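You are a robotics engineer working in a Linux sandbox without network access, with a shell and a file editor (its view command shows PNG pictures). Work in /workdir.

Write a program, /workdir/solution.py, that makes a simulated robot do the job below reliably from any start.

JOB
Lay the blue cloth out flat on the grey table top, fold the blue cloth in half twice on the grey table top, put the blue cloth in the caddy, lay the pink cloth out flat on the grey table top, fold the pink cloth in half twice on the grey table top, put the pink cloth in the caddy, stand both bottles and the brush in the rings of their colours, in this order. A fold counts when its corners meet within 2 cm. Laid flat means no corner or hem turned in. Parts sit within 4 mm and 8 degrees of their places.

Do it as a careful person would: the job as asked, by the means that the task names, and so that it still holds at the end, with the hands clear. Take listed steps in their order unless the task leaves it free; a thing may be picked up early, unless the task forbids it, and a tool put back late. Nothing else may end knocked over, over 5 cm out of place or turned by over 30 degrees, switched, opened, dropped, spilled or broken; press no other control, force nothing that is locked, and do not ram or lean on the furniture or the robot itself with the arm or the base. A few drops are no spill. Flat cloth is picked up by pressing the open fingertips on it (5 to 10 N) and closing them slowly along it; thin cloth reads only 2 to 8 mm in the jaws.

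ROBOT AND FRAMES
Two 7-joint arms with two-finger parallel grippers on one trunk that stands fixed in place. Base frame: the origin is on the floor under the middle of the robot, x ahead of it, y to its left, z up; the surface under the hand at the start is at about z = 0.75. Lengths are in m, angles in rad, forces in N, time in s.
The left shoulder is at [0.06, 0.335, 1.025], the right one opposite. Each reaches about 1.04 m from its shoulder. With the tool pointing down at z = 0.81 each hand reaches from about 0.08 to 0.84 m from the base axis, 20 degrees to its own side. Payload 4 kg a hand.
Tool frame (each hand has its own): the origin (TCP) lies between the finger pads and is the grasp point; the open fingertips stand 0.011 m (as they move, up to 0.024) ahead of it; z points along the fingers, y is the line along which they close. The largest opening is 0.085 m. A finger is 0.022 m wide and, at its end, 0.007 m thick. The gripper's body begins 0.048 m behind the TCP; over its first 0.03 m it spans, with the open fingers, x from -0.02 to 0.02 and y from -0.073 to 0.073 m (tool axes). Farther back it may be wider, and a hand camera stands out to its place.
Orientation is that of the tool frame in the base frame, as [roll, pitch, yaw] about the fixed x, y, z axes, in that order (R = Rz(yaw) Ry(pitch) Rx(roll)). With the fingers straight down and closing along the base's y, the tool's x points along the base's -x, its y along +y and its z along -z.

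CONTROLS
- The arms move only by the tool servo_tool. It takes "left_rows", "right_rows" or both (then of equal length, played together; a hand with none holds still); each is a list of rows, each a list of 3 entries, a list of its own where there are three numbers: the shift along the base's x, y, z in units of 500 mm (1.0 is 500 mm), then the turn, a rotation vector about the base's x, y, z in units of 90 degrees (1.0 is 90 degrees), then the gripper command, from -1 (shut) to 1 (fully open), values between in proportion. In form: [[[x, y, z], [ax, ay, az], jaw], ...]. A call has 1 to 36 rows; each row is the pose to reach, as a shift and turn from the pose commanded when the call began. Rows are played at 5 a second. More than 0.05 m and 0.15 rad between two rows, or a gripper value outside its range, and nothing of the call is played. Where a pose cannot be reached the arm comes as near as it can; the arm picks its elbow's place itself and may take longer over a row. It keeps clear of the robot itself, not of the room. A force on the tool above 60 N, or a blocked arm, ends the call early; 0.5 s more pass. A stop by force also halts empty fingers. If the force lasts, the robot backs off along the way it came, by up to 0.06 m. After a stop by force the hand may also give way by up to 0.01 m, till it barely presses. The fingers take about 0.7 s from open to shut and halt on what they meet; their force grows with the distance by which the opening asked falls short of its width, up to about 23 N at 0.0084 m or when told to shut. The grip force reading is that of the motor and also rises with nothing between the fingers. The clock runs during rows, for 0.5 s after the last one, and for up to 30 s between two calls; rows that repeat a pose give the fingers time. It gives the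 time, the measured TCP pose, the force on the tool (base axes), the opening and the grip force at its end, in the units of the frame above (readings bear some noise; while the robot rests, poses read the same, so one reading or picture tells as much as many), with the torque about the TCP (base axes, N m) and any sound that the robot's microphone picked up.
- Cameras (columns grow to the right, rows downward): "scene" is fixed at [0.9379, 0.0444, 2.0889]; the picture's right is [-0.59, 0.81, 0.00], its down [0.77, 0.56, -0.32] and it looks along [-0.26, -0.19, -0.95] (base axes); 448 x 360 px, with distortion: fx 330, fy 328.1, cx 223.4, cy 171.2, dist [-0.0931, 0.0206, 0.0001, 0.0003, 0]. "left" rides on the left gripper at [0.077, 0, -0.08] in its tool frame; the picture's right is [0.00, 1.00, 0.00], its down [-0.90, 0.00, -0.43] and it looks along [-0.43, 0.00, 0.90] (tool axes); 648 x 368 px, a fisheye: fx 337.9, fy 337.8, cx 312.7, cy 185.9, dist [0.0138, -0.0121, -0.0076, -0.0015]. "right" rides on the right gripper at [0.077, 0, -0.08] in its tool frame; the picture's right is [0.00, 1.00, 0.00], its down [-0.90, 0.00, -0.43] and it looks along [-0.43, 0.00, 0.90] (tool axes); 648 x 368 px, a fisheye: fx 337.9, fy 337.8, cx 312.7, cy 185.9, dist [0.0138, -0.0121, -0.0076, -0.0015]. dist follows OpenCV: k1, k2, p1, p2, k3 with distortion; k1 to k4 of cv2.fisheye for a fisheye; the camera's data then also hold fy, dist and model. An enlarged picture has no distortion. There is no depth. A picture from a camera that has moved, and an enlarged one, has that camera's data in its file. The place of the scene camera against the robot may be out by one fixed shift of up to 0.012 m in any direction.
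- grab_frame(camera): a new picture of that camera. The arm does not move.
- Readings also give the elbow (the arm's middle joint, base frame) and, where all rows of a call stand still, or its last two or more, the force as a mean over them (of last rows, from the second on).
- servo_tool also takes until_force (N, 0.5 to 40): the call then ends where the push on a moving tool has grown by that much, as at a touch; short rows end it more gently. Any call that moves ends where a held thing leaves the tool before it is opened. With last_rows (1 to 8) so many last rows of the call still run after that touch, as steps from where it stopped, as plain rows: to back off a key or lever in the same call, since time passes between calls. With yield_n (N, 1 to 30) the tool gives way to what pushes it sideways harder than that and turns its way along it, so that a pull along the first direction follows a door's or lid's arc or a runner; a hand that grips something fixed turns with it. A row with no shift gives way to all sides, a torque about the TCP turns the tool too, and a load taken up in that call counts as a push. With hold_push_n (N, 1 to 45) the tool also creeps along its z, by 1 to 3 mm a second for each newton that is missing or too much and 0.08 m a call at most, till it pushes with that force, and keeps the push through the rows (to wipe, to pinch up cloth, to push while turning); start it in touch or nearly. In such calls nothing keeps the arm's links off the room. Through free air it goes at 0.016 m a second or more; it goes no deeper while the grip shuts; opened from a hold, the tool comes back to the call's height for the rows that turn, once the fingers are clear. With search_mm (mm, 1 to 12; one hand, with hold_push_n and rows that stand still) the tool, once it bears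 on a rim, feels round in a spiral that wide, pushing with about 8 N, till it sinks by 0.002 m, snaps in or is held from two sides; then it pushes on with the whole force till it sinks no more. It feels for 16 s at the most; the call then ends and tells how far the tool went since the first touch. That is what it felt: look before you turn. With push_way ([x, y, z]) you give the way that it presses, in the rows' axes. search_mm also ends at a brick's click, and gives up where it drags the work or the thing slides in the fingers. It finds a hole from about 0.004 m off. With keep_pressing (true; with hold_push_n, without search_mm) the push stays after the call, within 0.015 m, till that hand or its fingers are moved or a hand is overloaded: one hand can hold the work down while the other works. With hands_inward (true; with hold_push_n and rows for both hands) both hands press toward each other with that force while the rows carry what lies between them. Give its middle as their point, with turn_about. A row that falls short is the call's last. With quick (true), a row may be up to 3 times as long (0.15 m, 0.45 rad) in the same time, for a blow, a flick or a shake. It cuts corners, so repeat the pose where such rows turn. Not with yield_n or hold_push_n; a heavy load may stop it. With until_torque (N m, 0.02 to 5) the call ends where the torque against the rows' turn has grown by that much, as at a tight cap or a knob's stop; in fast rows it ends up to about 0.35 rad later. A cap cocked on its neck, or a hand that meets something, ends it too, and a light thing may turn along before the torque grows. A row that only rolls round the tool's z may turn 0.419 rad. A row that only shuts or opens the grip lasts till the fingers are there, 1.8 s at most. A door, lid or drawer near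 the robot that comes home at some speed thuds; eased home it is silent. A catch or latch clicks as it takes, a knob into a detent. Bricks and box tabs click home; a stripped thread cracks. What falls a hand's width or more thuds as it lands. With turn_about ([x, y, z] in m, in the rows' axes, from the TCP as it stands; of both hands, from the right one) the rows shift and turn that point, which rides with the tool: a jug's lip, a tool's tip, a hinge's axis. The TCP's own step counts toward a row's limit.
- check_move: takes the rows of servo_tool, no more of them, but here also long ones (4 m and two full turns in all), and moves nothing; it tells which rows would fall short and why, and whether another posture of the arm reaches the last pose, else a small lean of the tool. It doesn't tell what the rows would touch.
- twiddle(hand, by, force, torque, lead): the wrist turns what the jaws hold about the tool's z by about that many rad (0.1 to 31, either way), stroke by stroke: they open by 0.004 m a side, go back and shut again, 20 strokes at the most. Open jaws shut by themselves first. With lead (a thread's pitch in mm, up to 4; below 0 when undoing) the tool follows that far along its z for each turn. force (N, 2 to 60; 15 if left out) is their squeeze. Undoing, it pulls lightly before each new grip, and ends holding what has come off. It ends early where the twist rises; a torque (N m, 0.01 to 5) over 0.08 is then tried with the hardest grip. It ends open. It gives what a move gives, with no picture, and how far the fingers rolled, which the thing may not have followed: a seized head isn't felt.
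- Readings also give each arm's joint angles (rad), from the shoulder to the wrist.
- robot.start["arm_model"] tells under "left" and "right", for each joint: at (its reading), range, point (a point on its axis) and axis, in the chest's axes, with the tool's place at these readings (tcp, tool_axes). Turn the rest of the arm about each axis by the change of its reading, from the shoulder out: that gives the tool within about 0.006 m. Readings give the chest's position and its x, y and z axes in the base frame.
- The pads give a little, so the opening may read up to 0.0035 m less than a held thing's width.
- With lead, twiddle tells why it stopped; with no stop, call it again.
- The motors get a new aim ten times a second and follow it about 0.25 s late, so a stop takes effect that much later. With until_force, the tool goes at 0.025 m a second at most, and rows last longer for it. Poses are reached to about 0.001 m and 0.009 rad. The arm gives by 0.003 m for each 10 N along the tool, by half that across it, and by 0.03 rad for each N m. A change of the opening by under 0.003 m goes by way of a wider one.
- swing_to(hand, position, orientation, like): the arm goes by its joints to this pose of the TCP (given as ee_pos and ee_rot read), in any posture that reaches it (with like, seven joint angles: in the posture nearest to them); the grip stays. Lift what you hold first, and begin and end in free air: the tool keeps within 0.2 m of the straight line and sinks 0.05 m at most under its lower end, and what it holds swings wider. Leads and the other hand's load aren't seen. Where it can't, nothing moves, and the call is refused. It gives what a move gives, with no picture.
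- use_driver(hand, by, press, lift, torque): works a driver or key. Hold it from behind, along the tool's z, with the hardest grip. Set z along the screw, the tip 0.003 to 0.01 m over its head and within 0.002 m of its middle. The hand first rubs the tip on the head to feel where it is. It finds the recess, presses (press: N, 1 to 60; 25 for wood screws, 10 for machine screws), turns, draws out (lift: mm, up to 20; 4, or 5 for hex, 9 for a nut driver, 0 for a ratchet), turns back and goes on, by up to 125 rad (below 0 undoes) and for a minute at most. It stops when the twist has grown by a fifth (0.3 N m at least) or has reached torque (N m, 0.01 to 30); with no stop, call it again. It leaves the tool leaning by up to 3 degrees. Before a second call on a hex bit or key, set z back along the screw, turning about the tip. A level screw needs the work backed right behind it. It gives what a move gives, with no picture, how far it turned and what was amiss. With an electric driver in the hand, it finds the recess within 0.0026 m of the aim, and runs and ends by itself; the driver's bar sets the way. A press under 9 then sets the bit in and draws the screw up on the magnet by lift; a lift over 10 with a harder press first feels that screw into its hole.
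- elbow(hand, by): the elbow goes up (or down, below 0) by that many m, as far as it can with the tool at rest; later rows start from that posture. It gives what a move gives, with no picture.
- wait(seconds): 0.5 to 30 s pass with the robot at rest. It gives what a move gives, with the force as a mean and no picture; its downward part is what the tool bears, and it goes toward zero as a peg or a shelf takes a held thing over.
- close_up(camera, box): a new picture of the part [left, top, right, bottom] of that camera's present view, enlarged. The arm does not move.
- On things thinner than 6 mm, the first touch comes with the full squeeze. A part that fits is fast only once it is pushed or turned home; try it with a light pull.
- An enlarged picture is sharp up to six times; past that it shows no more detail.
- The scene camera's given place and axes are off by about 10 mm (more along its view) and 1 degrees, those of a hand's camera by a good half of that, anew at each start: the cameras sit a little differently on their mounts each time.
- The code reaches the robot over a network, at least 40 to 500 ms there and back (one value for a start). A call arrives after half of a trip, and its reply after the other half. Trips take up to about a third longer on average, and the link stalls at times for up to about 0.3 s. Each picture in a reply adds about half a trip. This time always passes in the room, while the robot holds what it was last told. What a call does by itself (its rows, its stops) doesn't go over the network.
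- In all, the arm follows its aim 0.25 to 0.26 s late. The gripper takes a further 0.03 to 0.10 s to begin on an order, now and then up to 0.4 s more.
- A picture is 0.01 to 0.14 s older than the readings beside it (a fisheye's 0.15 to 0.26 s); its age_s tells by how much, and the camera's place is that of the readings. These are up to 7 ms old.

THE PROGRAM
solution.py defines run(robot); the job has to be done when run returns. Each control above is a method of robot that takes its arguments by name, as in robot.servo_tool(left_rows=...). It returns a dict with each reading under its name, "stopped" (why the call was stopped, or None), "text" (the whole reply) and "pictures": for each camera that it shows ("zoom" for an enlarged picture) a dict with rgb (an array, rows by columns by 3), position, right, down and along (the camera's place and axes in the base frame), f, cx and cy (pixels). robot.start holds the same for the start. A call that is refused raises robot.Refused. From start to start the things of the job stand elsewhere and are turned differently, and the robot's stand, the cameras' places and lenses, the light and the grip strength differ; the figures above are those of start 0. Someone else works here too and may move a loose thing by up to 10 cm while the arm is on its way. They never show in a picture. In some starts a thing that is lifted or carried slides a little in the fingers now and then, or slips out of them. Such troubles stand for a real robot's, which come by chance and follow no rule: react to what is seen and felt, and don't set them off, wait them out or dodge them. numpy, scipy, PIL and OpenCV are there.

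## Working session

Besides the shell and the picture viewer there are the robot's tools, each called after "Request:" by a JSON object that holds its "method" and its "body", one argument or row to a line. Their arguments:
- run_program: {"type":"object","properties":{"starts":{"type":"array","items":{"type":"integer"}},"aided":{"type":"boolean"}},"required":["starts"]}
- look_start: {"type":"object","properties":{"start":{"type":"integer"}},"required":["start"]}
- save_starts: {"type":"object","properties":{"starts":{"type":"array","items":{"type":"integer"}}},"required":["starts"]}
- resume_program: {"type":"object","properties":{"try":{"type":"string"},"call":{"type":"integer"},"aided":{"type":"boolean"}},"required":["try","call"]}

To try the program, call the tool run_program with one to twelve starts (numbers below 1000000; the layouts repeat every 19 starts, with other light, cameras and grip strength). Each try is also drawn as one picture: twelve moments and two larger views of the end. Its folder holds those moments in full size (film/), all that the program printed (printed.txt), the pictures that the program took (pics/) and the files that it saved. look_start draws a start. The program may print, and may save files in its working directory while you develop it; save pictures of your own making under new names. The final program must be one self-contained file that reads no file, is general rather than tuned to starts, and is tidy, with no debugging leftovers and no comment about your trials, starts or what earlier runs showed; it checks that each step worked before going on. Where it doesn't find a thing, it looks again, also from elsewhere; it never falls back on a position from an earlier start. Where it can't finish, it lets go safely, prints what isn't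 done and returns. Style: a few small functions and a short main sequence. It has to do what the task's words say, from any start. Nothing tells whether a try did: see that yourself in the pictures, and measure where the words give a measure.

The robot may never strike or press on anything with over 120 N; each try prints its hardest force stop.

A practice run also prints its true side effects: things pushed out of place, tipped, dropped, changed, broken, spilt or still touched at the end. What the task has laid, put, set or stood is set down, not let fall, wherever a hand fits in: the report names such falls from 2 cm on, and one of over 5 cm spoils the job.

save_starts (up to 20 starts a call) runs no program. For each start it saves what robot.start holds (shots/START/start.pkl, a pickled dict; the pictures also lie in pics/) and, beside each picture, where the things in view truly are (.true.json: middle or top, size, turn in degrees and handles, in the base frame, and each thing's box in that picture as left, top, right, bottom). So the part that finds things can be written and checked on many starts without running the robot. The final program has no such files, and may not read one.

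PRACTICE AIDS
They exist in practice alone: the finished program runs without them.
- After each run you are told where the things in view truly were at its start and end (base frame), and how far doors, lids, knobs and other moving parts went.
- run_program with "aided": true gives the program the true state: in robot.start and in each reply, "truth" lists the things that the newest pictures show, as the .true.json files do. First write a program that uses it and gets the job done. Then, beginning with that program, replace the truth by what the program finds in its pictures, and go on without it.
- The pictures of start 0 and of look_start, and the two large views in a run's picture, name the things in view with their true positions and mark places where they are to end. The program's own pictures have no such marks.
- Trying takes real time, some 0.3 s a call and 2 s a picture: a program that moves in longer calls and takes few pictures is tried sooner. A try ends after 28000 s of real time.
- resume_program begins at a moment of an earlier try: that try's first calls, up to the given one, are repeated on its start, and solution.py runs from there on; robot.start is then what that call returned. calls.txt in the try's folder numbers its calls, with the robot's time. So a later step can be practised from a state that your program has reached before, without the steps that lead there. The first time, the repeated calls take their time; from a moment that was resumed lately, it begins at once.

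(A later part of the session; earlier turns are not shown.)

```bash
cd /workdir; cat dev/e_parts.py dev/f_stand.py; cat dev/brief.py dev/v.sh dev/sheet.py dev/raw.py dev/all.py dev/sub.py dev/ortho.py
```

```text
# ---------------------------------------------------------------- seeing bottles, brush and rings

# A profile runs from the foot up: height and radius in mm, and whether the piece below is coloured.
# `grip` is the height at which the fingertips take the part, `ring` the place of its ring on the caddy.
Part = namedtuple("Part", "name colour radius grip ring profile")
PARTS = (Part("polish bottle", "red", 0.015, 0.046, (0.0755, -0.114),
              ((2, 15, 1), (31, 15, 1), (54, 15, 0), (61, 15, 1), (71, 9, 1), (90, 8.5, 1))),
         Part("spray bottle", "teal", 0.019, 0.056, (0.1385, -0.118),
              ((2, 19, 1), (43, 19, 1), (74, 19, 0), (80, 19, 1), (92, 10, 1), (106, 9, 1), (121, 6.5, 0))),
         Part("brush", "yellow", 0.013, 0.046, (0.0185, -0.112), ((2, 13, 1), (58, 13, 1), (68, 13, 0), (96, 16, 0))))
RIM, RING_RIM, FLOOR = 0.04, 0.032, 0.004  # heights on the caddy and its rings


def on_caddy(caddy, offset):
    return caddy[:2] + offset[0] * heading(caddy[2]) + offset[1] * heading(caddy[2] + 90)


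def ring_profile(part):
    return [(height, 1000 * part.radius + 4, 1) for height in (2, 1000 * RING_RIM)]


def silhouette(pic, profile, spot):
    """Where a thing shows its colour if it stands at (x, y), or lies with its foot there and its top toward an angle."""
    axis, rest = (Z, 0) if len(spot) == 2 else (np.r_[heading(spot[2]), 0], profile[0][1] / 1000)
    side = unit(np.cross(axis, Z if rest else X))
    circle = heading(np.arange(0, 360, 15)).T @ [side, np.cross(axis, side)]
    rims = np.array([at(spot, rest) + (height * axis + radius * circle) / 1000 for height, radius, _ in profile])
    image, pixels = np.zeros(pic["rgb"].shape[:2], np.uint8), (16 * pixels_of(pic, rims)).astype(np.int32)
    for i in np.argsort(-norm((rims[1:] + rims[:-1]).mean(axis=1) / 2 - pic["position"])):
        cv2.fillConvexPoly(image, cv2.convexHull(np.vstack(pixels[i:i + 2])), profile[i + 1][2], shift=4)
    return image


def sightings(pic, colour, profile, lying=False, skip=np.inf):
    """Spots where a thing of that colour and profile may be, each with its fit (1 at best), the best first."""
    mask, found = colour_mask(pic, colour), []
    _, labels, stats, centres = cv2.connectedComponentsWithStats(mask)
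    gain, areas = cv2.GaussianBlur(mask.astype(np.float32), (0, 0), 2), stats[:, cv2.CC_STAT_AREA]
    likely = (areas > 80) & (norm(on_plane(pic, np.nan_to_num(centres), RIM / 2) - skip) > 0.025)
    for blob in [i for i in np.argsort(-areas) if i and likely[i]][:4]:
        for along, angle in itertools.product((0.02, 0.075), range(0, 360, 60) if lying else [0]):
            xy = on_plane(pic, centres[blob], 0.02 if lying else along)[0]
            spot = np.r_[xy - along * heading(angle), angle] if lying else xy
            simplex = spot + np.array([[-0.003, -0.003, -8], [0.006, 0, 0], [0, 0.006, 0], [0, 0, 16]])[:len(spot) + 1, :len(spot)]
            spot = minimize(lambda s: -cv2.mean(gain, silhouette(pic, profile, s))[0], spot, method="Nelder-Mead",
                            options=dict(initial_simplex=simplex, maxfev=30 * len(spot))).x
            covered = labels[silhouette(pic, profile, spot) > 0]
            found.append((np.sum(covered > 0) / (np.sum(covered == 0) + areas[np.unique(covered[covered > 0])].sum() + 60), spot))
    return sorted(found, key=lambda sighting: -sighting[0])


def caddy_in(pic):
    """The caddy's middle and turn, by its three empty rings, or None."""
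    offsets, fits = np.array([part.ring for part in PARTS]), [(0.008, None)]
    rings = [[xy for fit, xy in sightings(pic, part.colour, ring_profile(part)) if fit > 0.3] for part in PARTS]
    for spots in map(np.array, itertools.product(*rings)):
        turn = bearing(spots[1] - spots[2]) - bearing(offsets[1] - offsets[2])
        centres = np.array([on_caddy(np.r_[xy, turn], -offset) for xy, offset in zip(spots, offsets)])
        fits.append((norm(centres - centres.mean(axis=0)).max(), np.r_[centres.mean(axis=0), turn]))
    return min(fits, key=lambda fit: fit[0])[1]


def ring_in(pic, part):
    return next((xy for fit, xy in sightings(pic, part.colour, ring_profile(part)) if fit > 0.7), None)


def part_in(pic, part, ring):
    """The spot where the part stands or lies, away from its ring, or None."""
    found = [(0.55, None)]
    for lying in (False, True):
        if max(fit for fit, _ in found) < 0.75:
            found += sightings(pic, part.colour, part.profile, lying, ring)
    spot = max(found, key=lambda sighting: sighting[0])[1]
    return toward_bristles(pic, spot) if part.name == "brush" and np.size(spot) == 3 else spot


def toward_bristles(pic, spot):
    """The spot of the lying brush, with its dark end as the top."""
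    ends = np.array([at(spot[:2] + along * heading(spot[2]), 0.015) for along in (0.082, -0.022)])
    top, foot = (cv2.getRectSubPix(pic["rgb"], (9, 9), tuple(pixel)).mean() for pixel in pixels_of(pic, ends))
    return spot if top < foot else np.r_[spot[:2] + 0.06 * heading(spot[2]), spot[2] + 180]


def seated_in(pic, part, ring):
    profile = ring_profile(part) + [(height + 1000 * FLOOR, *rest) for height, *rest in part.profile[1:]]
    log("NOTE seated", fmt([(fit, 1000 * (xy - ring)) for fit, xy in sightings(pic, part.colour, profile)[:1]]))
    return any(fit > 0.55 and norm(xy - ring) < 0.012 for fit, xy in sightings(pic, part.colour, profile))


# ---------------------------------------------------------------- standing the parts in their rings

LEAN = 18  # of the hand that holds a part, for a longer reach
CLEAR = 0.135  # a height above every part


def find_caddy(rig, xy):
    """The caddy's middle and turn: found round xy, then measured from above its rings."""
    for pic in outlooks(rig, xy):
        rough = caddy_in(pic)
        caddy = None if rough is None else caddy_in(view(rig, "right", on_caddy(rough, PARTS[0].ring)))
        if caddy is not None:
            return caddy
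    raise Unfinished("the caddy is not to be seen")


def survey(rig, part, caddy):
    """Looks about till the part and its ring are found; gives the caddy and the spots of all parts."""
    spots, ring = {other: on_caddy(caddy, other.ring) for other in PARTS[:PARTS.index(part)]}, None
    for pic in outlooks(rig, on_caddy(caddy, (0, -0.13))):
        ring = ring_in(pic, part) if ring is None else ring
        if ring is not None:
            caddy = caddy + [*(ring - on_caddy(caddy, part.ring)), 0]
            seen = {other: part_in(pic, other, on_caddy(caddy, other.ring)) for other in PARTS if other not in spots}
            spots.update({other: spot for other, spot in seen.items() if spot is not None})
        if len(spots) == len(PARTS):
            break
    if part not in spots:
        raise Unfinished(f"the {part.name} or its ring is not to be seen")
    return caddy, spots


def holding(xy, height, yaw, opening=0.0, lean=LEAN):
    """The leaning hand, its pads round an upright axis at xy and its fingertips at that height."""
    return make_pose(xy - 0.013 * np.sin(np.radians(lean)) * heading(yaw), height, yaw, -lean * heading(yaw), opening)


def free_yaw(xy, others):
    """The yaw within reach at which the open hand keeps farthest from the other parts."""
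    def merit(yaw):
        room = [max(abs((spot[:2] - xy) @ heading(yaw + 90)) - 0.07, abs((spot[:2] - xy) @ heading(yaw) - 0.02) - 0.025)
                for spot in others.values()]
        return in_reach("right", holding(xy, CLEAR, yaw)), min([0.045, *room]), -abs(yaw + 180)
    return max(range(-270, -89, 10), key=merit)


def hurdle(rig, xy, others):
    """The height of the tallest thing on the right hand's way to xy."""
    line = np.linspace(rig.pose["right"][:2], xy, 50)
    return max([RIM] + [part.profile[-1][0] / 1000 for part, spot in others.items() if norm(line - spot[:2]).min() < 0.048])


def carry(rig, part, xy, yaw, others):
    """Takes the held part to above xy, just high enough to pass over what is in the way."""
    goal = holding(xy, part.grip + hurdle(rig, xy, others) + 0.012, yaw)
    stations = (changed(rig.pose["right"], rise=max(0, goal[2] - rig.pose["right"][2])), goal)
    if holds_part(rig, part):
        rig.move({"right": [reaching("right", pose) for pose in stations]}, speed=0.1)
    return holds_part(rig, part)


def set_down(rig, part, xy, yaw, floor):
    """Lowers the held part at xy; tells how far above that floor it ends."""
    rig.move({"right": [holding(xy, part.grip + RIM + 0.008, yaw)]}, speed=0.06)
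    return lower(rig, holding(xy, part.grip + floor - 0.002, yaw))


def glance(rig):
    rig.wait(0.5)
    return rig.picture("right", WIDE)


def holds_part(rig, part):
    return abs(rig.width("right") - 2 * part.radius) < 0.009


def lower(rig, pose):
    """Brings the right hand slowly down to a pose or a touch; tells how far above the pose it ends."""
    rig.move({"right": [pose]}, speed=0.025, until_force=3)
    return rig.measured("right")[0][2] - pose[2]


def grasp(rig, part, pose):
    """Comes down on the part from above and shuts the fingers on it; tells whether they hold it."""
    pose = changed(pose, opening=2 * part.radius + 0.024)
    if travel(rig, {"right": changed(pose, rise=TABLE + CLEAR - pose[2])}, CLEAR) and lower(rig, pose) < 0.008:
        rig.move({"right": [changed(rig.pose["right"], opening=share * pose[6]) for share in (0.85, 0.7, 0.55, 0.4, 0, 0)]})
    log("WIDTHS", [rig.width("right")])
    return holds_part(rig, part)


def release(rig, part):
    """Opens the fingers gently and draws them back, along their length if they lean far."""
    pose = changed(rig.pose["right"], opening=2 * part.radius + 0.02)
    back = np.r_[behind(pose, 0.05 * (norm(pose[4:6]) > 40)), pose[3:]]
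    stations = [pose, pose, back, reaching("right", changed(back, rise=max(0.01, TABLE + CLEAR - back[2])))]
    rig.move({"right": [changed(pose, opening=2 * part.radius)] * int(holds_part(rig, part)) + stations}, speed=0.1)


def pick_part(rig, part, xy, yaw, ring):
    """Checks from close by that the part still stands at xy, and takes it."""
    aside = heading(yaw + 90) * np.sign(-outward("right", xy) @ heading(yaw + 90))
    travel(rig, {"right": reaching("right", holding(xy + 0.07 * aside + 0.02 * heading(yaw), CLEAR, yaw))}, CLEAR)
    spot = part_in(glance(rig), part, ring)
    return spot is not None and len(spot) == 2 and norm(spot - xy) < 0.015 and grasp(rig, part, holding(spot, part.grip, yaw))


def seat_part(rig, part, caddy, others):
    """Looks at the ring and lowers the held part into it; gives the ring's place if it went in."""
    yaw, ring = nearest(caddy[2], -180, 180), None
    lookouts = [on_caddy(caddy, np.add(part.ring, offset)) for offset in ((-0.025, -0.06), (-0.1, -0.06), (0.02, -0.07))]
    for xy in sorted(lookouts, key=lambda xy: hurdle(rig, xy, others)):
        if ring is None and carry(rig, part, xy, yaw, others):
            ring = ring_in(glance(rig), part)
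    if ring is None or not carry(rig, part, ring, yaw, others):
        return None
    short = set_down(rig, part, ring, yaw, FLOOR)
    log("NOTE short %.1f" % (1000 * short))
    for _ in range(2):
        if short > 0.012 and holds_part(rig, part):
            rig.move({"right": [rig.pose["right"]] * 3}, hold_push_n=6, search_mm=5, push_way=[0, 0, -1])
            short = lower(rig, changed(rig.pose["right"], rise=TABLE + part.grip + FLOOR - 0.002 - rig.pose["right"][2]))
            log("NOTE search %.1f" % (1000 * short))
    return ring if short < 0.012 and holds_part(rig, part) else None


def raise_part(rig, part, spot, xy):
    """Lays a fallen part down at xy, takes it again at a slant and swings it upright."""
    yaw = bearing(outward("right", xy)) - 90
    take = reaching("right", make_pose(spot[:2] + (part.grip + 0.005) * heading(spot[2]), 0.007, nearest(spot[2], -180, 180)))
    turn = nearest(take[3] + yaw - spot[2], yaw - 90) - take[3]
    lay = make_pose(xy, 0.007, take[3] + turn, norm(take[4:6]) * heading(bearing(take[4:6]) + turn))
    if grasp(rig, part, take) and rig.move({"right": [reaching("right", changed(p, rise=CLEAR)) for p in (take, lay)]}, 0.1):
        rig.move({"right": [changed(lay, rise=0.02)]}, speed=0.1)
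        lower(rig, lay)
        slanted, upright = holding(xy, 0.01, yaw, lean=45), holding(xy, part.grip - 0.012, yaw, lean=-45)
        loose = [changed(pose, opening=2 * part.radius + 0.012) for pose in (lay, lay, lay, slanted)]
        rig.move({"right": [*loose, slanted, slanted, slanted]})
        if rig.move({"right": [changed(slanted, rise=0.04), changed(upright, rise=0.03)]}, speed=0.1):
            lower(rig, upright)
    release(rig, part)


def stand_part(rig, part, caddy):
    """Stands a part in its ring; gives the caddy as last seen."""
    for _ in range(10):
        caddy, others = survey(rig, part, caddy)
        spot = others.pop(part)
        if len(spot) == 3:
            raise_part(rig, part, spot, on_caddy(caddy, (-0.09, 0.24)))
            continue
        yaw = free_yaw(spot, others)
        held = pick_part(rig, part, spot, yaw, on_caddy(caddy, part.ring))
        ring = seat_part(rig, part, caddy, others) if held else None
        if ring is None and carry(rig, part, spot, yaw, others):
            set_down(rig, part, spot, yaw, 0)
        release(rig, part)
        if ring is not None and seated_in(view(rig, "right", ring, 0.34, 90, (0, 20)), part, ring):
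            return caddy
    raise Unfinished(f"the {part.name} is not in its ring")
import sys,re,glob,numpy as np,itertools
n=sys.argv[1] if len(sys.argv)>1 else sorted(glob.glob('/workdir/runs/*'))[-1].split('/')[-1][:3]
for d in sorted(glob.glob(f'/workdir/runs/{n}*')):
    out=[];col=None
    for l in open(d+'/log.txt'):
        w=l.split()
        if l.startswith('SEEN'):
            if w[4]!=col: col=w[4]; out.append('\n  '+col+' '+w[3])
            s='%s%s:%s'%(w[1][1:].lstrip('0'),w[2],w[6][2:] if w[6][0]=='0' else '100')
            m=re.findall(r'\[\[.*?\]\]|\[\[.*?\d\]',l[l.index(']',l.index(']',l.index(']')+1)+1):])
            if m:
                c=np.array(eval(m[0])); D=np.linalg.norm(c[:,None]-c[None],axis=2)*1000
                e=min((D[0,1],D[2,3]),(D[1,2],D[0,3]),key=max)
                if D.max()<70: s+='{F2 %.0f/%.0f}'%(D.max(),1000*np.linalg.norm((c[:,None]-c[None])[...,:2],axis=2).max())
                elif max(e)<45: s+='{F1 %.0f,%.0f}'%e
                elif float(w[6])>0.9: s+='{%s z%.0f}'%(w[-2][2:],(float(w[-1])-.75)*1000)
            out.append(s)
        elif l.startswith('WIDTHS'): out.append('w'+','.join('%.1f'%(1000*x) for x in eval(l[7:])))
        elif 'NOTOK' in l and 'changed by as much' not in l and int(w[13])>20: out.append('!%s %s %s m%s %s'%(w[0],w[3],w[4][0],w[13],l.split('NOTOK')[1].strip()[22:50]))
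        elif 'SWING' in l: out.append('S'+w[2][1])
        elif l.startswith('NOTE') and 'peek' not in l and 'File' not in l and '~~' not in l and '^^' not in l: out.append('('+l[5:90].strip()+')')
        elif 'SOUND' in l: out.append(l.strip()[:60])
    print(d.split('/')[-1],*out)
cd /workdir; ds=$(ls -d runs/* | tail -${4:-1}); for d in $ds; do python3 dev/brief.py $(basename $d); grep -h "NOTE peek\|^SEEN" $d/log.txt | sed 's/0\.\([0-9]\)/.\1/g; s/, / /g' | cut -c1-200; done; python3 dev/all.py ${1:-3} ${2:-400} ${3:-0.32} $ds
import sys; sys.path.insert(0,'/workdir/dev')
from ortho import *
cols,n=int(sys.argv[1]),int(sys.argv[2]); ims=[]; span=float(os.environ.get('SPAN',0.45))
for d in sys.argv[3:]:
    for f in sorted(glob.glob(d+'/k*.pkl')) if os.path.isdir(d) else [d]:
        p=load(f)
        if 'centre' not in p and os.path.isdir(d): continue
        m=ortho(p,n,span); cv2.putText(m,f.split('start')[-1][:-4]+' '+p.get('note',''),(3,12),0,0.42,(0,255,0),1); ims.append(m)
    if os.environ.get('BREAK'): ims+=[ims[0]*0]*(-len(ims)%cols)
ims+=[ims[0]*0]*(-len(ims)%cols)
cv2.imwrite('/workdir/pics/m.png',np.vstack([np.hstack(ims[i:i+cols]) for i in range(0,len(ims),cols)]))
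import sys; sys.path.insert(0,'/workdir/dev')
from ortho import *
# raw.py cols width by dirs/files
cols,w,by=int(sys.argv[1]),int(sys.argv[2]),sys.argv[3]; ims=[]
for d in sys.argv[4:]:
    for f in sorted(glob.glob(d+'/k*.pkl')) if os.path.isdir(d) else [d]:
        p=load(f)
        if os.path.isdir(d) and by not in p['by']: continue
        m=p['rgb'][...,::-1]; s=w/m.shape[1]; m=cv2.resize(m,(w,int(m.shape[0]*s)),interpolation=cv2.INTER_AREA)
        cv2.putText(m,f.split('start')[-1][:-4],(3,12),0,0.42,(0,255,0),1); ims.append(m)
h=max(m.shape[0] for m in ims); ims=[np.pad(m,((0,h-m.shape[0]),(0,0),(0,0))) for m in ims]
ims+=[ims[0]*0]*(-len(ims)%cols)
cv2.imwrite('/workdir/pics/m.png',np.vstack([np.hstack(ims[i:i+cols]) for i in range(0,len(ims),cols)]))
import sys; sys.path.insert(0,'/workdir/dev')
from ortho import *
cols,n,span=int(sys.argv[1]),int(sys.argv[2]),float(sys.argv[3]); ims=[]
for d in sys.argv[4:]:
    items=[]
    for f in glob.glob(d+'/k*.pkl'):
        p=load(f)
        if 'centre' in p: items.append((p['call'],ortho(p,n,span),os.path.basename(f)[:-4]+' '+p.get('note','')))
    for f in glob.glob(d+'/p[0-9]*.png'): items.append((int(os.path.basename(f)[1:4]),cv2.resize(cv2.imread(f),(n,n),interpolation=cv2.INTER_AREA),os.path.basename(f)[:-4]))
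    for _,m,t in sorted(items,key=lambda i:i[0]): cv2.putText(m,d.split('/')[-1].replace('start','')+' '+t,(3,12),0,0.42,(0,255,0),1); ims.append(m)
    ims+=[ims[0]*0]*(-len(ims)%cols)
cv2.imwrite('/workdir/pics/m.png',np.vstack([np.hstack(ims[i:i+cols]) for i in range(0,len(ims),cols)]))
def sub(f, *pairs):
    f='/workdir/dev/'+f; s=open(f).read()
    for a,b in pairs:
        assert a in s, (f,a)
        s=s.replace(a,b)
    open(f,'w').write(s)
def redo(f, name, text):
    import re
    f='/workdir/dev/'+f; s=open(f).read()
    m=re.search(r'^def %s\(.*?(?=^\S|\Z)' % name, s[0:], re.S|re.M)
    i=s.index('\ndef %s(' % name)+1
    m=re.search(r'\n\n\n(?=\S)', s[i:]); j=i+m.start() if m else len(s)-1
    s=s[:i]+text.strip('\n')+s[j:] if text.strip() else s[:i-3]+s[j:]
    open(f,'w').write(s)
import sys,glob,pickle,cv2,numpy as np,os
def load(f):
    p=pickle.load(open(f,'rb')); p['rgb']=cv2.imdecode(p['png'],1)[...,::-1].copy(); return p
def proj(p,P):
    d=P-p['position']; z=d@p['along']
    return np.stack([p['cx']+p['f']*(d@p['right'])/z,p['cy']+p['f']*(d@p['down'])/z],-1)
def ortho(p,n=360,span=0.5):
    h,w=p['rgb'].shape[:2]
    d=p['along']+p['right']*(w/2-p['cx'])/p['f']+p['down']*(h*0.45-p['cy'])/p['f']
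    c=p['position']+d*(0.752-p['position'][2])/d[2]
    if 'centre' in p: c=p['centre']
    g=(np.arange(n)-n/2)*span/n
    P=np.stack(np.broadcast_arrays(c[0]-g[:,None],c[1]-g[None,:],0.752),-1)
    m=cv2.remap(cv2.GaussianBlur(p['rgb'][...,::-1],(0,0),0.6),proj(p,P).astype(np.float32),None,cv2.INTER_LINEAR)
    px=lambda q:(int(round((c[1]-q[1])*n/span+n/2)),int(round((c[0]-q[0])*n/span+n/2)))
    for t in p.get('truth') or []:
        for i,q in enumerate(t.get('own_corners',[])):
            cv2.circle(m,px(q),3,(0,255,255),1); cv2.putText(m,str(i),px(q),0,0.4,(0,255,255),1)
    for q in p.get('marks',[]):
        cv2.drawMarker(m,px(q),(0,255,0),cv2.MARKER_CROSS,9)
    return m
if __name__=='__main__':
    cols,n=int(sys.argv[1]),int(sys.argv[2]); ims=[]
    for f in sys.argv[3:]:
        m=ortho(load(f),n); cv2.putText(m,f.split('start')[-1][:-4],(3,12),0,0.45,(0,255,0),1); ims.append(m)
    ims+=[ims[0]*0]*(-len(ims)%cols)
    cv2.imwrite('/workdir/pics/m.png',np.vstack([np.hstack(ims[i:i+cols]) for i in range(0,len(ims),cols)]))
```

```bash
cd /workdir; ls runs | tail -20; cat shots/0/pics/*scene.true.json | head -150; nproc
```

```text
037_start3
037_start4
037_start7
038_start17
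038_start4
039_start17
040_start0
040_start11
040_start4
040_start5
040_start6
040_start8
041_start2
042_start2
043_start11
043_start14
043_start16
043_start2
043_start5
043_start9
{"time_s": 0.0, "things": [{"name": "blue cloth", "centre": [0.459, 0.261, 0.766], "corners": [[0.382, 0.318, 0.757], [0.468, 0.179, 0.751], [0.549, 0.28, 0.765], [0.472, 0.394, 0.752]], "top_z": 0.798, "own_corners": [[0.471, 0.272, 0.751], [0.48, 0.179, 0.751], [0.438, 0.265, 0.786], [0.472, 0.394, 0.752]], "lies_open": 0.31, "box": [314, 207, 361, 244]}, {"name": "grey table top", "top": [0.75, -0.1, 0.75], "size": [1.19, 0.79], "yaw": 90.0}, {"name": "caddy", "top": [0.572, -0.365, 0.754], "size": [0.18, 0.344], "yaw": -90.0}, {"name": "pink cloth", "centre": [0.72, 0.175, 0.767], "corners": [[0.664, 0.125, 0.764], [0.809, 0.103, 0.76], [0.837, 0.171, 0.752], [0.665, 0.233, 0.78]], "top_z": 0.811, "own_corners": [[0.639, 0.203, 0.751], [0.68, 0.13, 0.751], [0.837, 0.171, 0.752], [0.807, 0.206, 0.754]], "lies_open": 0.22, "box": [255, 241, 305, 285]}, {"name": "spray bottle", "centre": [0.379, -0.553, 0.81], "size": [0.038, 0.038, 0.121], "yaw": 123.0, "tilt": 0, "foot_top_z": [0.75, 0.871], "box": [183, 89, 194, 108]}, {"name": "polish bottle", "centre": [0.619, -0.582, 0.795], "size": [0.03, 0.03, 0.09], "yaw": -88.0, "tilt": 0, "foot_top_z": [0.75, 0.84], "box": [145, 129, 155, 142]}, {"name": "dusting brush", "centre": [0.44, -0.643, 0.798], "size": [0.034, 0.034, 0.096], "yaw": -67.0, "tilt": 0, "foot_top_z": [0.75, 0.846], "box": [159, 90, 169, 106]}, {"name": "panel caddy", "centre": [0.572, -0.388, 0.77], "size": [0.237, 0.355, 0.04], "yaw": -90.0, "tilt": 0, "foot_top_z": [0.75, 0.79], "box": [148, 114, 237, 201]}]}2
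```

```bash
cd /workdir; python3 dev/brief.py 043; grep -A2 "NOTOK" runs/043_start16/log.txt | tail -12 | cut -c1-600; tail -30 runs/043_start16/log.txt | cut -c1-260
```

```text
043_start11 
  pink t=17 4#12:27 w8.2 
  blue t=41 6#24:30 w2.3 7#34:45 18#67:44 w1.7,2.0 20#81:45 w2.0,2.2 21#92:71 w1.8,2.2 22#103:91{89 z21} w2.3,2.0 23#114:100{97 z16} w2.0,2.2 24#125:100{97 z12} w2.3,2.0 25#136:100{98 z15} !#137 travel l m107  Sr 26#141:100{98 z15} w1.8,2.2 27#150:52{F1 11,22} w1.5,1.8 (b 883) w1.7 (b 1595) w1.8 (b 2472) !#164 travel r m135 : the arm was blocked (hand  !#164 travel l m240 : the arm was blocked (hand  Sl 32#170:49
043_start14 
  pink t=14 4#12:27 w1.9 
  blue t=38 6#24:33 w1.9 7#34:40 18#67:40 w1.8,1.8 19#78:72 w0.0,10.3 20#89:46 w2.1,7.2 22#103:58 w2.2,1.9 23#114:99{97 z14} w2.1,2.1 24#125:90 w2.1,1.9 25#136:98{97 z15} Sr w33.7 26#144:97{95 z14} w1.5,1.5 27#153:46{F1 45,20} w1.8,1.9 (b 1211) w3.8 (b 0) !#164 lay_over l m53  !#164 lay_over r m47  Sl 31#170:25{F2 47/34} w2.4 32#180:25{F2 68/52}
043_start16 
  blue t=14 4#12:29 w2.0 5#22:42 16#55:43 w2.0,2.4 17#66:48 w2.1,2.5 18#77:74 w2.0,2.1 19#88:100{97 z14} Sr w34.0 20#96:99{95 z14} w1.4,1.2 21#105:51{F1 2,9} !#106 travel l m113  !#106 travel r m110  22#109:51{F1 2,9}
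043_start2 
  pink t=13 4#12:31 w2.3 
  blue t=42 6#24:29 w2.4 8#37:45 19#70:45 w2.0,8.4 20#81:80 w1.4,1.7 21#92:99{96 z22} w8.7,1.8 22#103:100{98 z13} Sr w33.9 23#111:100{96 z13} w1.9,1.4 24#120:51{F1 2,12} w1.9,1.7 (b 1535) w1.2 (b 1630) w2.1 (b 521) !#134 travel r m121 : the arm was blocked (hand  !#134 travel l m247 : the arm was blocked (hand  Sl !#138 travel r m60  29#140:44
043_start5 
  pink t=15 4#12:31 w1.7 
  blue t=46 8#28:27 w1.7 9#38:46 20#71:47 w2.2,2.0 21#83:99{97 z14} w2.2,2.1 22#94:100{97 z23} w1.9,2.5 23#105:100{98 z15} w1.8,2.1 24#116:100{97 z17} Sr w33.7 25#124:98{95 z17} w1.5,1.8 26#133:51{F1 19,9} w1.5,1.7 (b 963) w2.3 (b 1653) w2.5 (b 0) !#148 lay_over l m46  the arm was blocked (upper  !#148 lay_over r m39  the arm was blocked (upper  !#150 second_fold l m39 the arm was blocked (upper a !#150 second_fold r m34 the arm was blocked (upper a Sl 31#154:27{F2 27/26} w8.6 32#164:31{F1 27,37}
043_start9 
  pink t=19 4#12:31 w2.3 
  blue t=51 6#24:31 w1.9 7#34:50 18#67:50 w1.6,2.8 19#78:67 w1.5,1.8 20#89:99{96 z23} w2.1,1.9 21#100:98{95 z22} w1.3,2.0 22#111:100{98 z13} w1.9,1.5 23#122:100{99 z24} w1.9,0.0 24#133:59 w8.4,1.3 26#147:51 w1.9,2.6 27#158:98{96 z13} w34.1 28#165:98{95 z13} w2.5,1.8 29#174:50{F1 8,19} !#175 travel l m104  !#175 travel r m103  30#178:50{F1 8,19}
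   #73 t=133 w298 move left 0.668 0.235 0.756 270 0 -8 0.000 miss 1 w 0.0021 F [0.5, 0.5, 0.8] q 0.4 1.0 0.6 1.2 -0.7 1.1 -1.2 elb 0.21  
   #73 t=133 w298 move right 0.668 0.015 0.756 -270 0 22 0.000 miss 2 w 0.0025 F [0.0, 0.6, 2.3] q 0.7 1.2 1.0 1.0 -1.4 1.4 -1.3 elb -0.08  
--
   #83 t=155 w347 move left 0.503 0.369 1.040 270 0 -8 0.000 miss 119 w 0.002 F [1.0, -2.5, 0.5] q 0.6 0.4 0.8 1.4 -0.4 1.5 -1.4 elb 0.25 NOTOK in row 4 (left hand): the force on the tool changed by as much as was as
   #83 t=155 w347 move right 0.503 0.015 1.040 -270 0 22 0.000 miss 2 w 0.0021 F [-0.3, 1.9, 0.4] q 1.1 0.7 1.2 1.3 -1.0 1.6 -1.5 elb -0.09 NOTOK in row 4 (left hand): the force on the tool changed by as much as was as
   #84 t=160 w359 move left 0.668 0.242 0.756 270 0 -8 0.000 miss 1 w 0.002 F [-0.1, 0.4, 0.4] q 0.3 1.0 0.6 1.2 -0.7 1.1 -1.2 elb 0.22  
   #84 t=160 w359 move right 0.668 0.015 0.756 -270 0 22 0.000 miss 2 w 0.0021 F [-1.3, -0.7, 2.7] q 0.7 1.2 1.0 1.0 -1.4 1.4 -1.3 elb -0.08  
--
   #106 t=212 w424 travel left 0.480 -0.011 0.782 3 10 0 0.033 miss 113 w 0.0359 F [0.2, -0.1, -0.4] q 0.5 0.5 -0.4 1.7 0.4 0.9 1.7 elb 0.23 NOTOK 
   #106 t=212 w424 travel right 0.569 -0.007 0.782 -177 -10 -0 0.033 miss 110 w 0.0363 F [0.4, -0.8, 0.7] q 0.6 1.1 0.5 0.6 -0.5 1.6 -0.2 elb -0.12 NOTOK 
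     TEXT left hand out of reach, approached as far as the arm can: row 16 (row 16: the arm would meet the other arm; short by 0.006 m and 0.07 rad) | left joints allow a turn about the tool's z of: [1.745, 0.0] | right joints allow a turn about the tool's z of: [0.0, -3.491]
   #107 t=216 w426 travel right 0.498 0.143 1.050 -90 -0 15 0.085 miss 1 w 0.0852 F [-0.6, 1.1, -0.3] q 0.8 0.7 0.3 0.8 -0.4 1.5 0.9 elb -0.14  
   #96 pic 20 right
see_cloth (, blue, [0.5625, 0.1252]) -> arr
SEEN k020 #96 t=187 blue cover 0.99 [[257, 261, 256, 260], [2, 0, 4, 7], 8] [[0.458, -0.012, 0.755], [0.711, -0.003, 0.763], [0.707, 0.261, 0.761], [0.456, 0.246, 0.764]] 0.95 0.764
   #97 t=191 w394 travel left 0.696 0.239 0.781 273 0 -4 0.033 miss 2 w 0.0326 F [-0.1, 0.0, -0.2] q 0.4 1.1 0.6 1.1 -0.7 1.2 -1.4 elb 0.21  
   #97 t=191 w394 travel right 0.709 0.018 0.784 -267 -1 24 0.033 miss 2 w 0.0332 F [-0.5, 0.3, 0.2] q 0.5 1.3 0.9 0.7 -1.3 1.4 -1.5 elb -0.13  
   #98 t=193 w396 gather left 0.696 0.239 0.752 273 0 -4 0.033 miss 3 w 0.0326 F [-0.7, -0.2, -0.1] q 0.4 1.1 0.6 1.1 -0.7 1.2 -1.4 elb 0.21  
   #98 t=193 w396 gather right 0.709 0.018 0.756 -267 -1 24 0.033 miss 1 w 0.0332 F [-0.6, -0.3, -0.2] q 0.6 1.3 0.9 0.7 -1.3 1.4 -1.4 elb -0.12  
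   #99 t=195 w401 gather left 0.680 0.238 0.752 273 0 -4 0.000 miss 3 w 0.0014 F [2.2, 0.1, 9.3] q 0.4 1.1 0.6 1.1 -0.7 1.1 -1.4 elb 0.20  
   #99 t=195 w401 gather right 0.693 0.017 0.756 -267 -1 24 0.000 miss 6 w 0.0021 F [1.2, -1.6, 9.9] q 0.6 1.3 0.9 0.8 -1.3 1.4 -1.4 elb -0.11  
   #100 t=196 w403 gather left 0.680 0.238 0.777 273 0 -4 0.000 miss 7 w 0.0014 F [0.2, -0.5, -0.1] q 0.4 1.0 0.6 1.1 -0.6 1.2 -1.4 elb 0.20  
   #100 t=196 w403 gather right 0.693 0.017 0.781 -267 -1 24 0.000 miss 12 w 0.0012 F [0.4, -0.6, -1.2] q 0.6 1.2 0.9 0.8 -1.3 1.4 -1.4 elb -0.11  
gather (, {left: [0.696, 0.2388, 0.7508, 273.4569, 0.2412, -3.9927, 0.033], right: [0.7093, 0.0184, 0.7545, -266.5431, -1.4471, 23.9563, 0.033]}, {left: [-0.0165, -0.001], right: [-0.0165, -0.001]}) -> (left, right)
WIDTHS [0.0014, 0.0012]
   #101 t=200 w413 lay_over left 0.460 0.226 0.757 273 0 -4 0.000 miss 2 w 0.0014 F [1.0, 0.3, 0.0] q 0.6 0.7 0.6 2.0 -0.7 0.6 -1.1 elb 0.19  
   #101 t=200 w413 lay_over right 0.473 0.007 0.760 -267 -1 24 0.000 miss 1 w 0.0012 F [0.0, -0.8, 0.3] q 1.0 0.9 0.9 1.8 -1.4 1.1 -0.9 elb -0.06  
   #102 t=203 w417 first_fold left 0.414 0.224 0.785 274 0 -4 0.024 miss 1 w 0.0237 F [1.0, -0.5, -0.2] q 0.7 0.6 0.6 2.1 -0.7 0.6 -1.2 elb 0.19  
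   #102 t=203 w417 first_fold right 0.428 0.004 0.790 -267 -1 24 0.024 miss 2 w 0.0236 F [0.3, 0.5, -1.1] q 1.1 0.8 0.9 1.9 -1.3 1.1 -0.9 elb -0.06  
   #103 t=206 w419 travel right 0.498 0.078 1.050 -90 -0 15 0.085 miss 2 w 0.0851 F [0.6, 0.3, -0.2] q 0.8 0.6 0.3 1.0 -0.4 1.4 1.1 elb -0.18  
   #103 t=206 w419 travel left 0.520 0.355 1.010 250 0 0 0.085 miss 2 w 0.085 F [0.1, 0.4, 0.5] q 0.4 0.4 0.7 1.4 -0.3 1.4 -0.9 elb 0.26  
   #105 pic 21 right
see_cloth (, blue, [0.4975, 0.1252]) -> arr
SEEN k021 #105 t=207 blue cover 0.51 [[129, 268, 129, 266], [2, 1, 2, 4], 3] [[0.458, -0.012, 0.755], [0.459, -0.014, 0.755], [0.446, 0.247, 0.76], [0.453, 0.252, 0.759]] 0.51 0.765
   #106 t=212 w424 travel left 0.480 -0.011 0.782 3 10 0 0.033 miss 113 w 0.0359 F [0.2, -0.1, -0.4] q 0.5 0.5 -0.4 1.7 0.4 0.9 1.7 elb 0.23 NOTOK 
   #106 t=212 w424 travel right 0.569 -0.007 0.782 -177 -10 -0 0.033 miss 110 w 0.0363 F [0.4, -0.8, 0.7] q 0.6 1.1 0.5 0.6 -0.5 1.6 -0.2 elb -0.12 NOTOK 
     TEXT left hand out of reach, approached as far as the arm can: row 16 (row 16: the arm would meet the other arm; short by 0.006 m and 0.07 rad) | left joints allow a turn about the tool's z of: [1.745, 0.0] | right joints allow a turn about the tool's z o
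   #107 t=216 w426 travel right 0.498 0.143 1.050 -90 -0 15 0.085 miss 1 w 0.0852 F [-0.6, 1.1, -0.3] q 0.8 0.7 0.3 0.8 -0.4 1.5 0.9 elb -0.14  
   #107 t=216 w426 travel left 0.520 0.355 1.010 250 0 0 0.085 miss 3 w 0.0851 F [-1.1, 1.1, 0.2] q 0.3 0.4 0.5 1.4 -0.2 1.4 -1.0 elb 0.29  
   #109 pic 22 right
see_cloth (, blue, [0.4975, 0.1902]) -> arr
SEEN k022 #109 t=217 blue cover 0.51 [[129, 267, 130, 266], [1, 1, 3, 4], 3] [[0.458, -0.012, 0.755], [0.459, -0.014, 0.755], [0.446, 0.247, 0.76], [0.453, 0.252, 0.759]] 0.51 0.765
```

```bash
cd /workdir; python3 dev/all.py 5 380 0.36 runs/043_start16 runs/043_start2 runs/043_start5
```

```text
(no output)
```

View /workdir/pics/m.png

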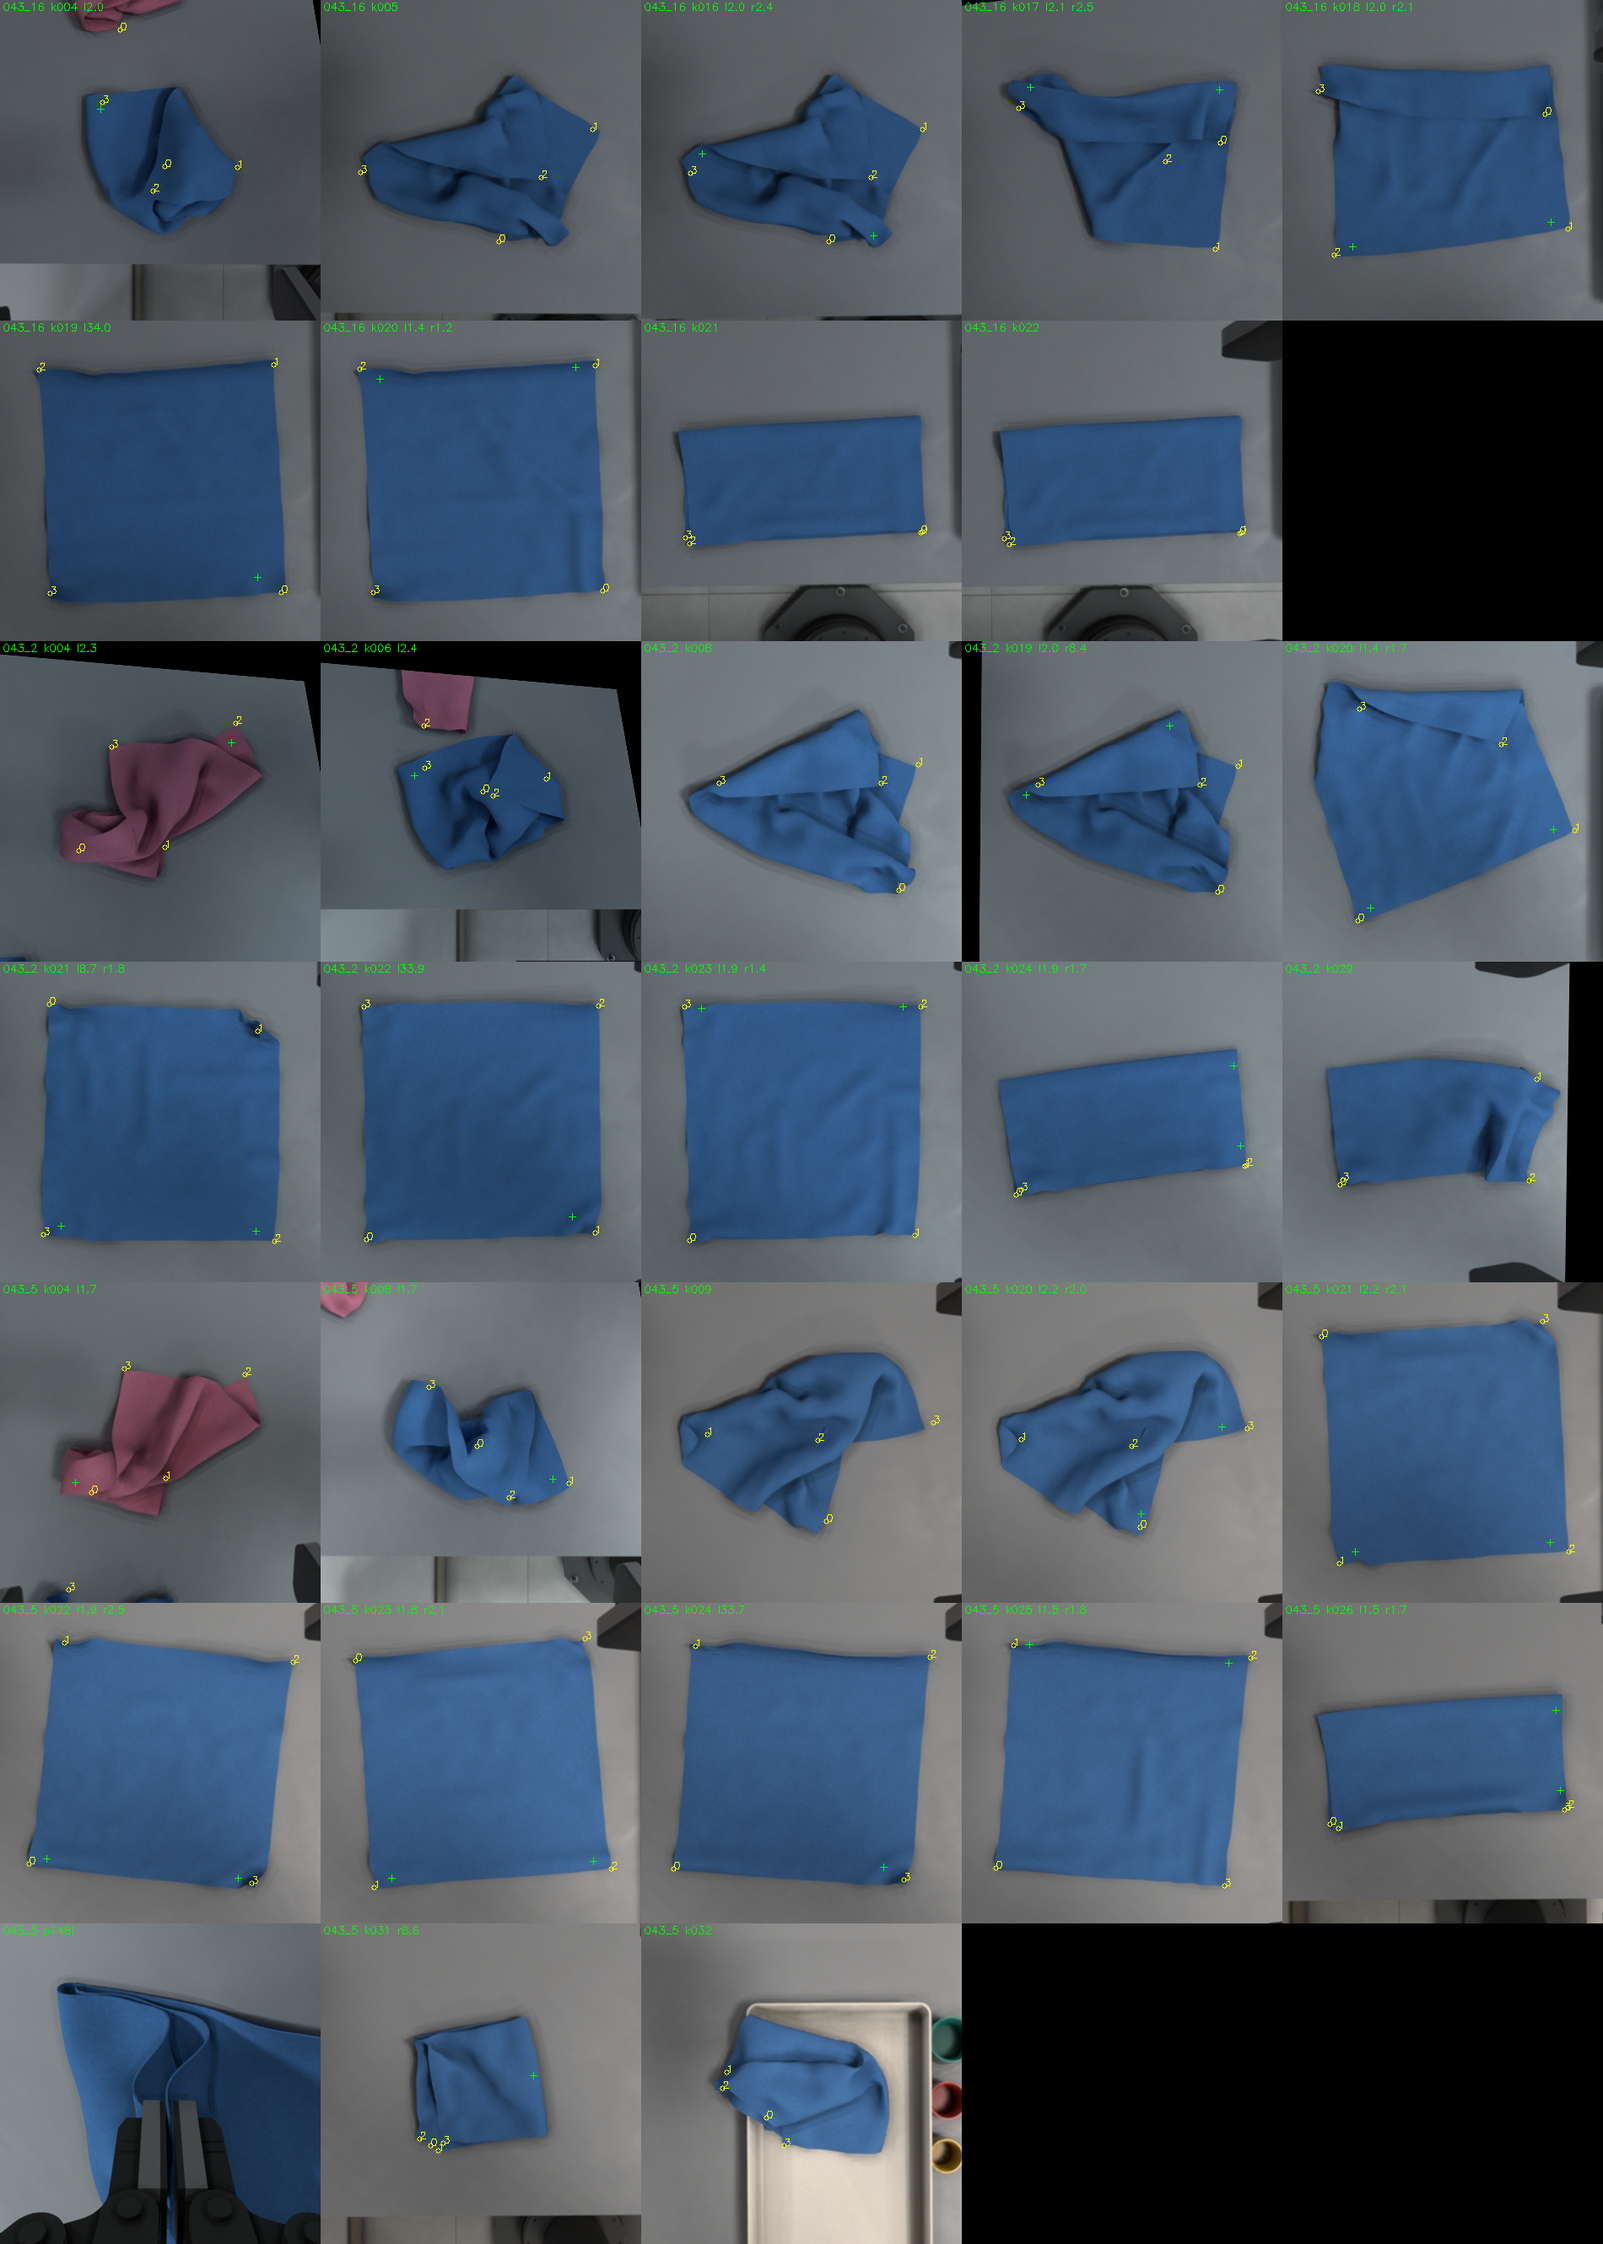

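```bash
cd /workdir; ls runs | tr '\n' ' '; ls runs/025*; ls dev/old; for n in 013 014 015 016 017 018 019 020 021 022 023 024 025 026 027 028 029 030 031 032 033 034; do for d in runs/${n}*; do echo "== $d $(grep -h '^gather\|^pinch' $d/log.txt | head -1 | cut -c1-230)"; done; done
```

```text
002_start3 003_start0 004_start1 004_start5 004_start7 004_start8 005_start5 006_start5 007_start5 008_start5 009_start5 010_start0 010_start11 010_start16 010_start2 010_start5 010_start7 011_start2 012_start2 013_start2 014_start2 015_start2 016_start2 017_start2 018_start2 019_start0 019_start17 019_start2 019_start5 019_start6 019_start9 020_start0 021_start0 022_start17 023_start2 024_start2 025_start2 026_start2 027_start2 028_start2 029_start17 030_start2 031_start2 032_start2 033_start2 034_start2 035_start2 036_start13 036_start16 036_start3 036_start7 037_start1 037_start13 037_start16 037_start3 037_start4 037_start7 038_start17 038_start4 039_start17 040_start0 040_start11 040_start4 040_start5 040_start6 040_start8 041_start2 042_start2 043_start11 043_start14 043_start16 043_start2 043_start5 043_start9 calls.txt
film
film.png
k000.pkl
k001.pkl
k002.pkl
k003.pkl
log.txt
p007l.png
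p015r.png
pics
printed.txt
solution.py
a_core.py
b_see.py
base.py
c_cloth.py
c_cloth2.py
c_cloth_025.py
cal.py
d_fold.py
d_fold2.py
d_fold_025.py
d_mid.py
e1.py
e2.py
e3.py
e3lib.py
e4.py
e5.py
e5lib.py
e6.py
e7.py
e8.py
e9.py
e_parts1.py
y2.py
== runs/013_start2 pinch (, {left: [0.6249, 0.2584, 0.7508, 271.9863, 0.1386, -3.9976, 0.05], right: [0.6326, 0.0364, 0.7508, -268.0137, -0.1386, 3.9976, 0.05]}) -> (left, right)
== runs/014_start2 pinch (, {left: [0.508, 0.2493, 0.75, 271.8405, -0.0, 0.0, 0.05], right: [0.5153, 0.023, 0.75, -268.1595, 0.0, -0.0, 0.05]}, 7) -> (left, right)
== runs/015_start2 pinch (, {left: [0.5033, 0.1586, 0.7508, 154.8242, -3.62, 1.7016, 0.03], right: [0.4547, 0.3145, 0.753, -25.1758, 14.4801, -6.8064, 0.03]}, 12, [-0.0064, -0.0136]) -> ()
== runs/016_start2 pinch (, {left: [0.4798, 0.1018, 0.7515, 167.3354, -7.8054, 1.754, 0.05], right: [0.3645, 0.1277, 0.7523, -12.6646, 11.708, -2.6309, 0.05]}, 8) -> (left, right)
== runs/017_start2 pinch (, {left: [0.5745, 0.1415, 0.7515, 181.6458, -7.9967, -0.2298, 0.05], right: [0.4727, 0.1386, 0.7523, 1.6458, 11.9951, 0.3446, 0.05]}, 8) -> (left, right)
== runs/018_start2 pinch (, {left: [0.5692, 0.2709, 0.75, 180.3998, 0.0, 0.0, 0.03], right: [0.4732, 0.2632, 0.7538, 0.3998, 19.9995, 0.1396, 0.03]}, 12, [0.0001, -0.015]) -> (left, right)
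== runs/019_start0 pinch (, {left: [0.8024, 0.1247, 0.753, 204.1205, 14.603, 6.5385, 0.05]}) -> (left)
== runs/019_start17 pinch (, {left: [0.5284, 0.2079, 0.75, 268.4804, 0.0, 0.0, 0.05]}) -> (left)
== runs/019_start2 pinch (, {left: [0.6761, 0.2324, 0.75, 253.1972, -0.0, -0.0, 0.05]}) -> (left)
== runs/019_start5 pinch (, {left: [0.6086, 0.3909, 0.75, 220.6352, -0.0, -0.0, 0.05]}) -> (left)
== runs/019_start6 pinch (, {left: [0.6761, 0.3318, 0.75, 171.886, -0.0, 0.0, 0.05]}) -> (left)
== runs/019_start9 pinch (, {left: [0.5048, 0.3996, 0.75, 164.8302, -0.0, 0.0, 0.05]}) -> (left)
== runs/020_start0 
== runs/021_start0 
== runs/022_start17 pinch (, {left: [0.5411, -0.0611, 0.7562, -7.4095, 33.7161, -4.3846, 0.04], right: [0.6399, -0.0739, 0.7527, -187.4095, 13.8831, -1.8054, 0.04]}) -> (left, right)
== runs/023_start2 pinch (, {left: [0.6261, 0.1661, 0.7504, 183.5045, 1.9963, 0.1223, 0.04], right: [0.5249, 0.1599, 0.7541, 3.5045, 21.9589, 1.3448, 0.04]}) -> (left, right)
== runs/024_start2 pinch (, {left: [0.6161, 0.2918, 0.752, 183.5134, 0.3064, -4.9906, 0.034]}, {left: [0.001, -0.017]}, 10) -> ()
== runs/025_start2 pinch (, {left: [0.6211, 0.2814, 0.745, 228.161, 0.0, 0.0, 0.07]}) -> (left)
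== runs/026_start2 pinch (, {left: [0.62, 0.2797, 0.75, 229.1248, 0.0, 0.0, 0.08], right: [0.519, 0.2879, 0.7545, 4.1248, 23.9378, 1.7263, 0.033]}, {right: [0.0012, -0.0165]}, 10) -> (left, right)
== runs/027_start2 
== runs/028_start2 pinch (, {left: [0.6201, 0.2922, 0.75, 184.1248, 0.0, 0.0, 0.033], right: [0.519, 0.2879, 0.7538, 4.1248, 19.9482, 1.4386, 0.033]}, {left: [0.0012, -0.0165], right: [0.0012, -0.0165]}, 10) -> ()
== runs/029_start17 pinch (, {left: [0.5578, 0.0622, 0.7538, -6.3806, 19.8761, -2.2226, 0.033], right: [0.6581, 0.0478, 0.75, -186.3806, 0.0, 0.0, 0.033]}, {left: [-0.0018, -0.0164], right: [-0.0018, -0.0164]}, 10) -> (left, right)
== runs/030_start2 pinch (, {left: [0.3894, 0.2447, 0.75, 274.6945, 0.0, 0.0, 0.033], right: [0.393, 0.0079, 0.7515, -265.3055, -0.6547, 7.9732, 0.033]}, {left: [0.0164, 0.0014], right: [0.0164, 0.0014]}, 10) -> (left, right)
== runs/031_start2 pinch (, {left: [0.4014, 0.2406, 0.75, 274.5103, 0.0, 0.0, 0.033], right: [0.4036, 0.012, 0.7523, -265.4897, -0.9437, 11.9628, 0.033]}, {left: [0.0164, 0.0013], right: [0.0164, 0.0013]}, 10) -> (left, right)
== runs/032_start2 pinch (, {right: [0.6306, 0.014, 0.75, -225.7128, 0.0, 0.0, 0.082]}) -> (right)
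== runs/033_start2 pinch (, {right: [0.5957, 0.128, 0.7511, -178.3853, 5.9976, 0.1691, 0.037]}, {right: [0.0005, -0.0185]}, 10) -> (right)
== runs/034_start2 pinch (, {left: [0.6277, 0.1289, 0.7504, 181.6147, -1.9992, -0.0564, 0.037], right: [0.5437, 0.1265, 0.7541, 1.6147, 21.9913, 0.6199, 0.037]}, {left: [0.0005, -0.0185], right: [0.0005, -0.0185]}, 10) -> (left, right)
```

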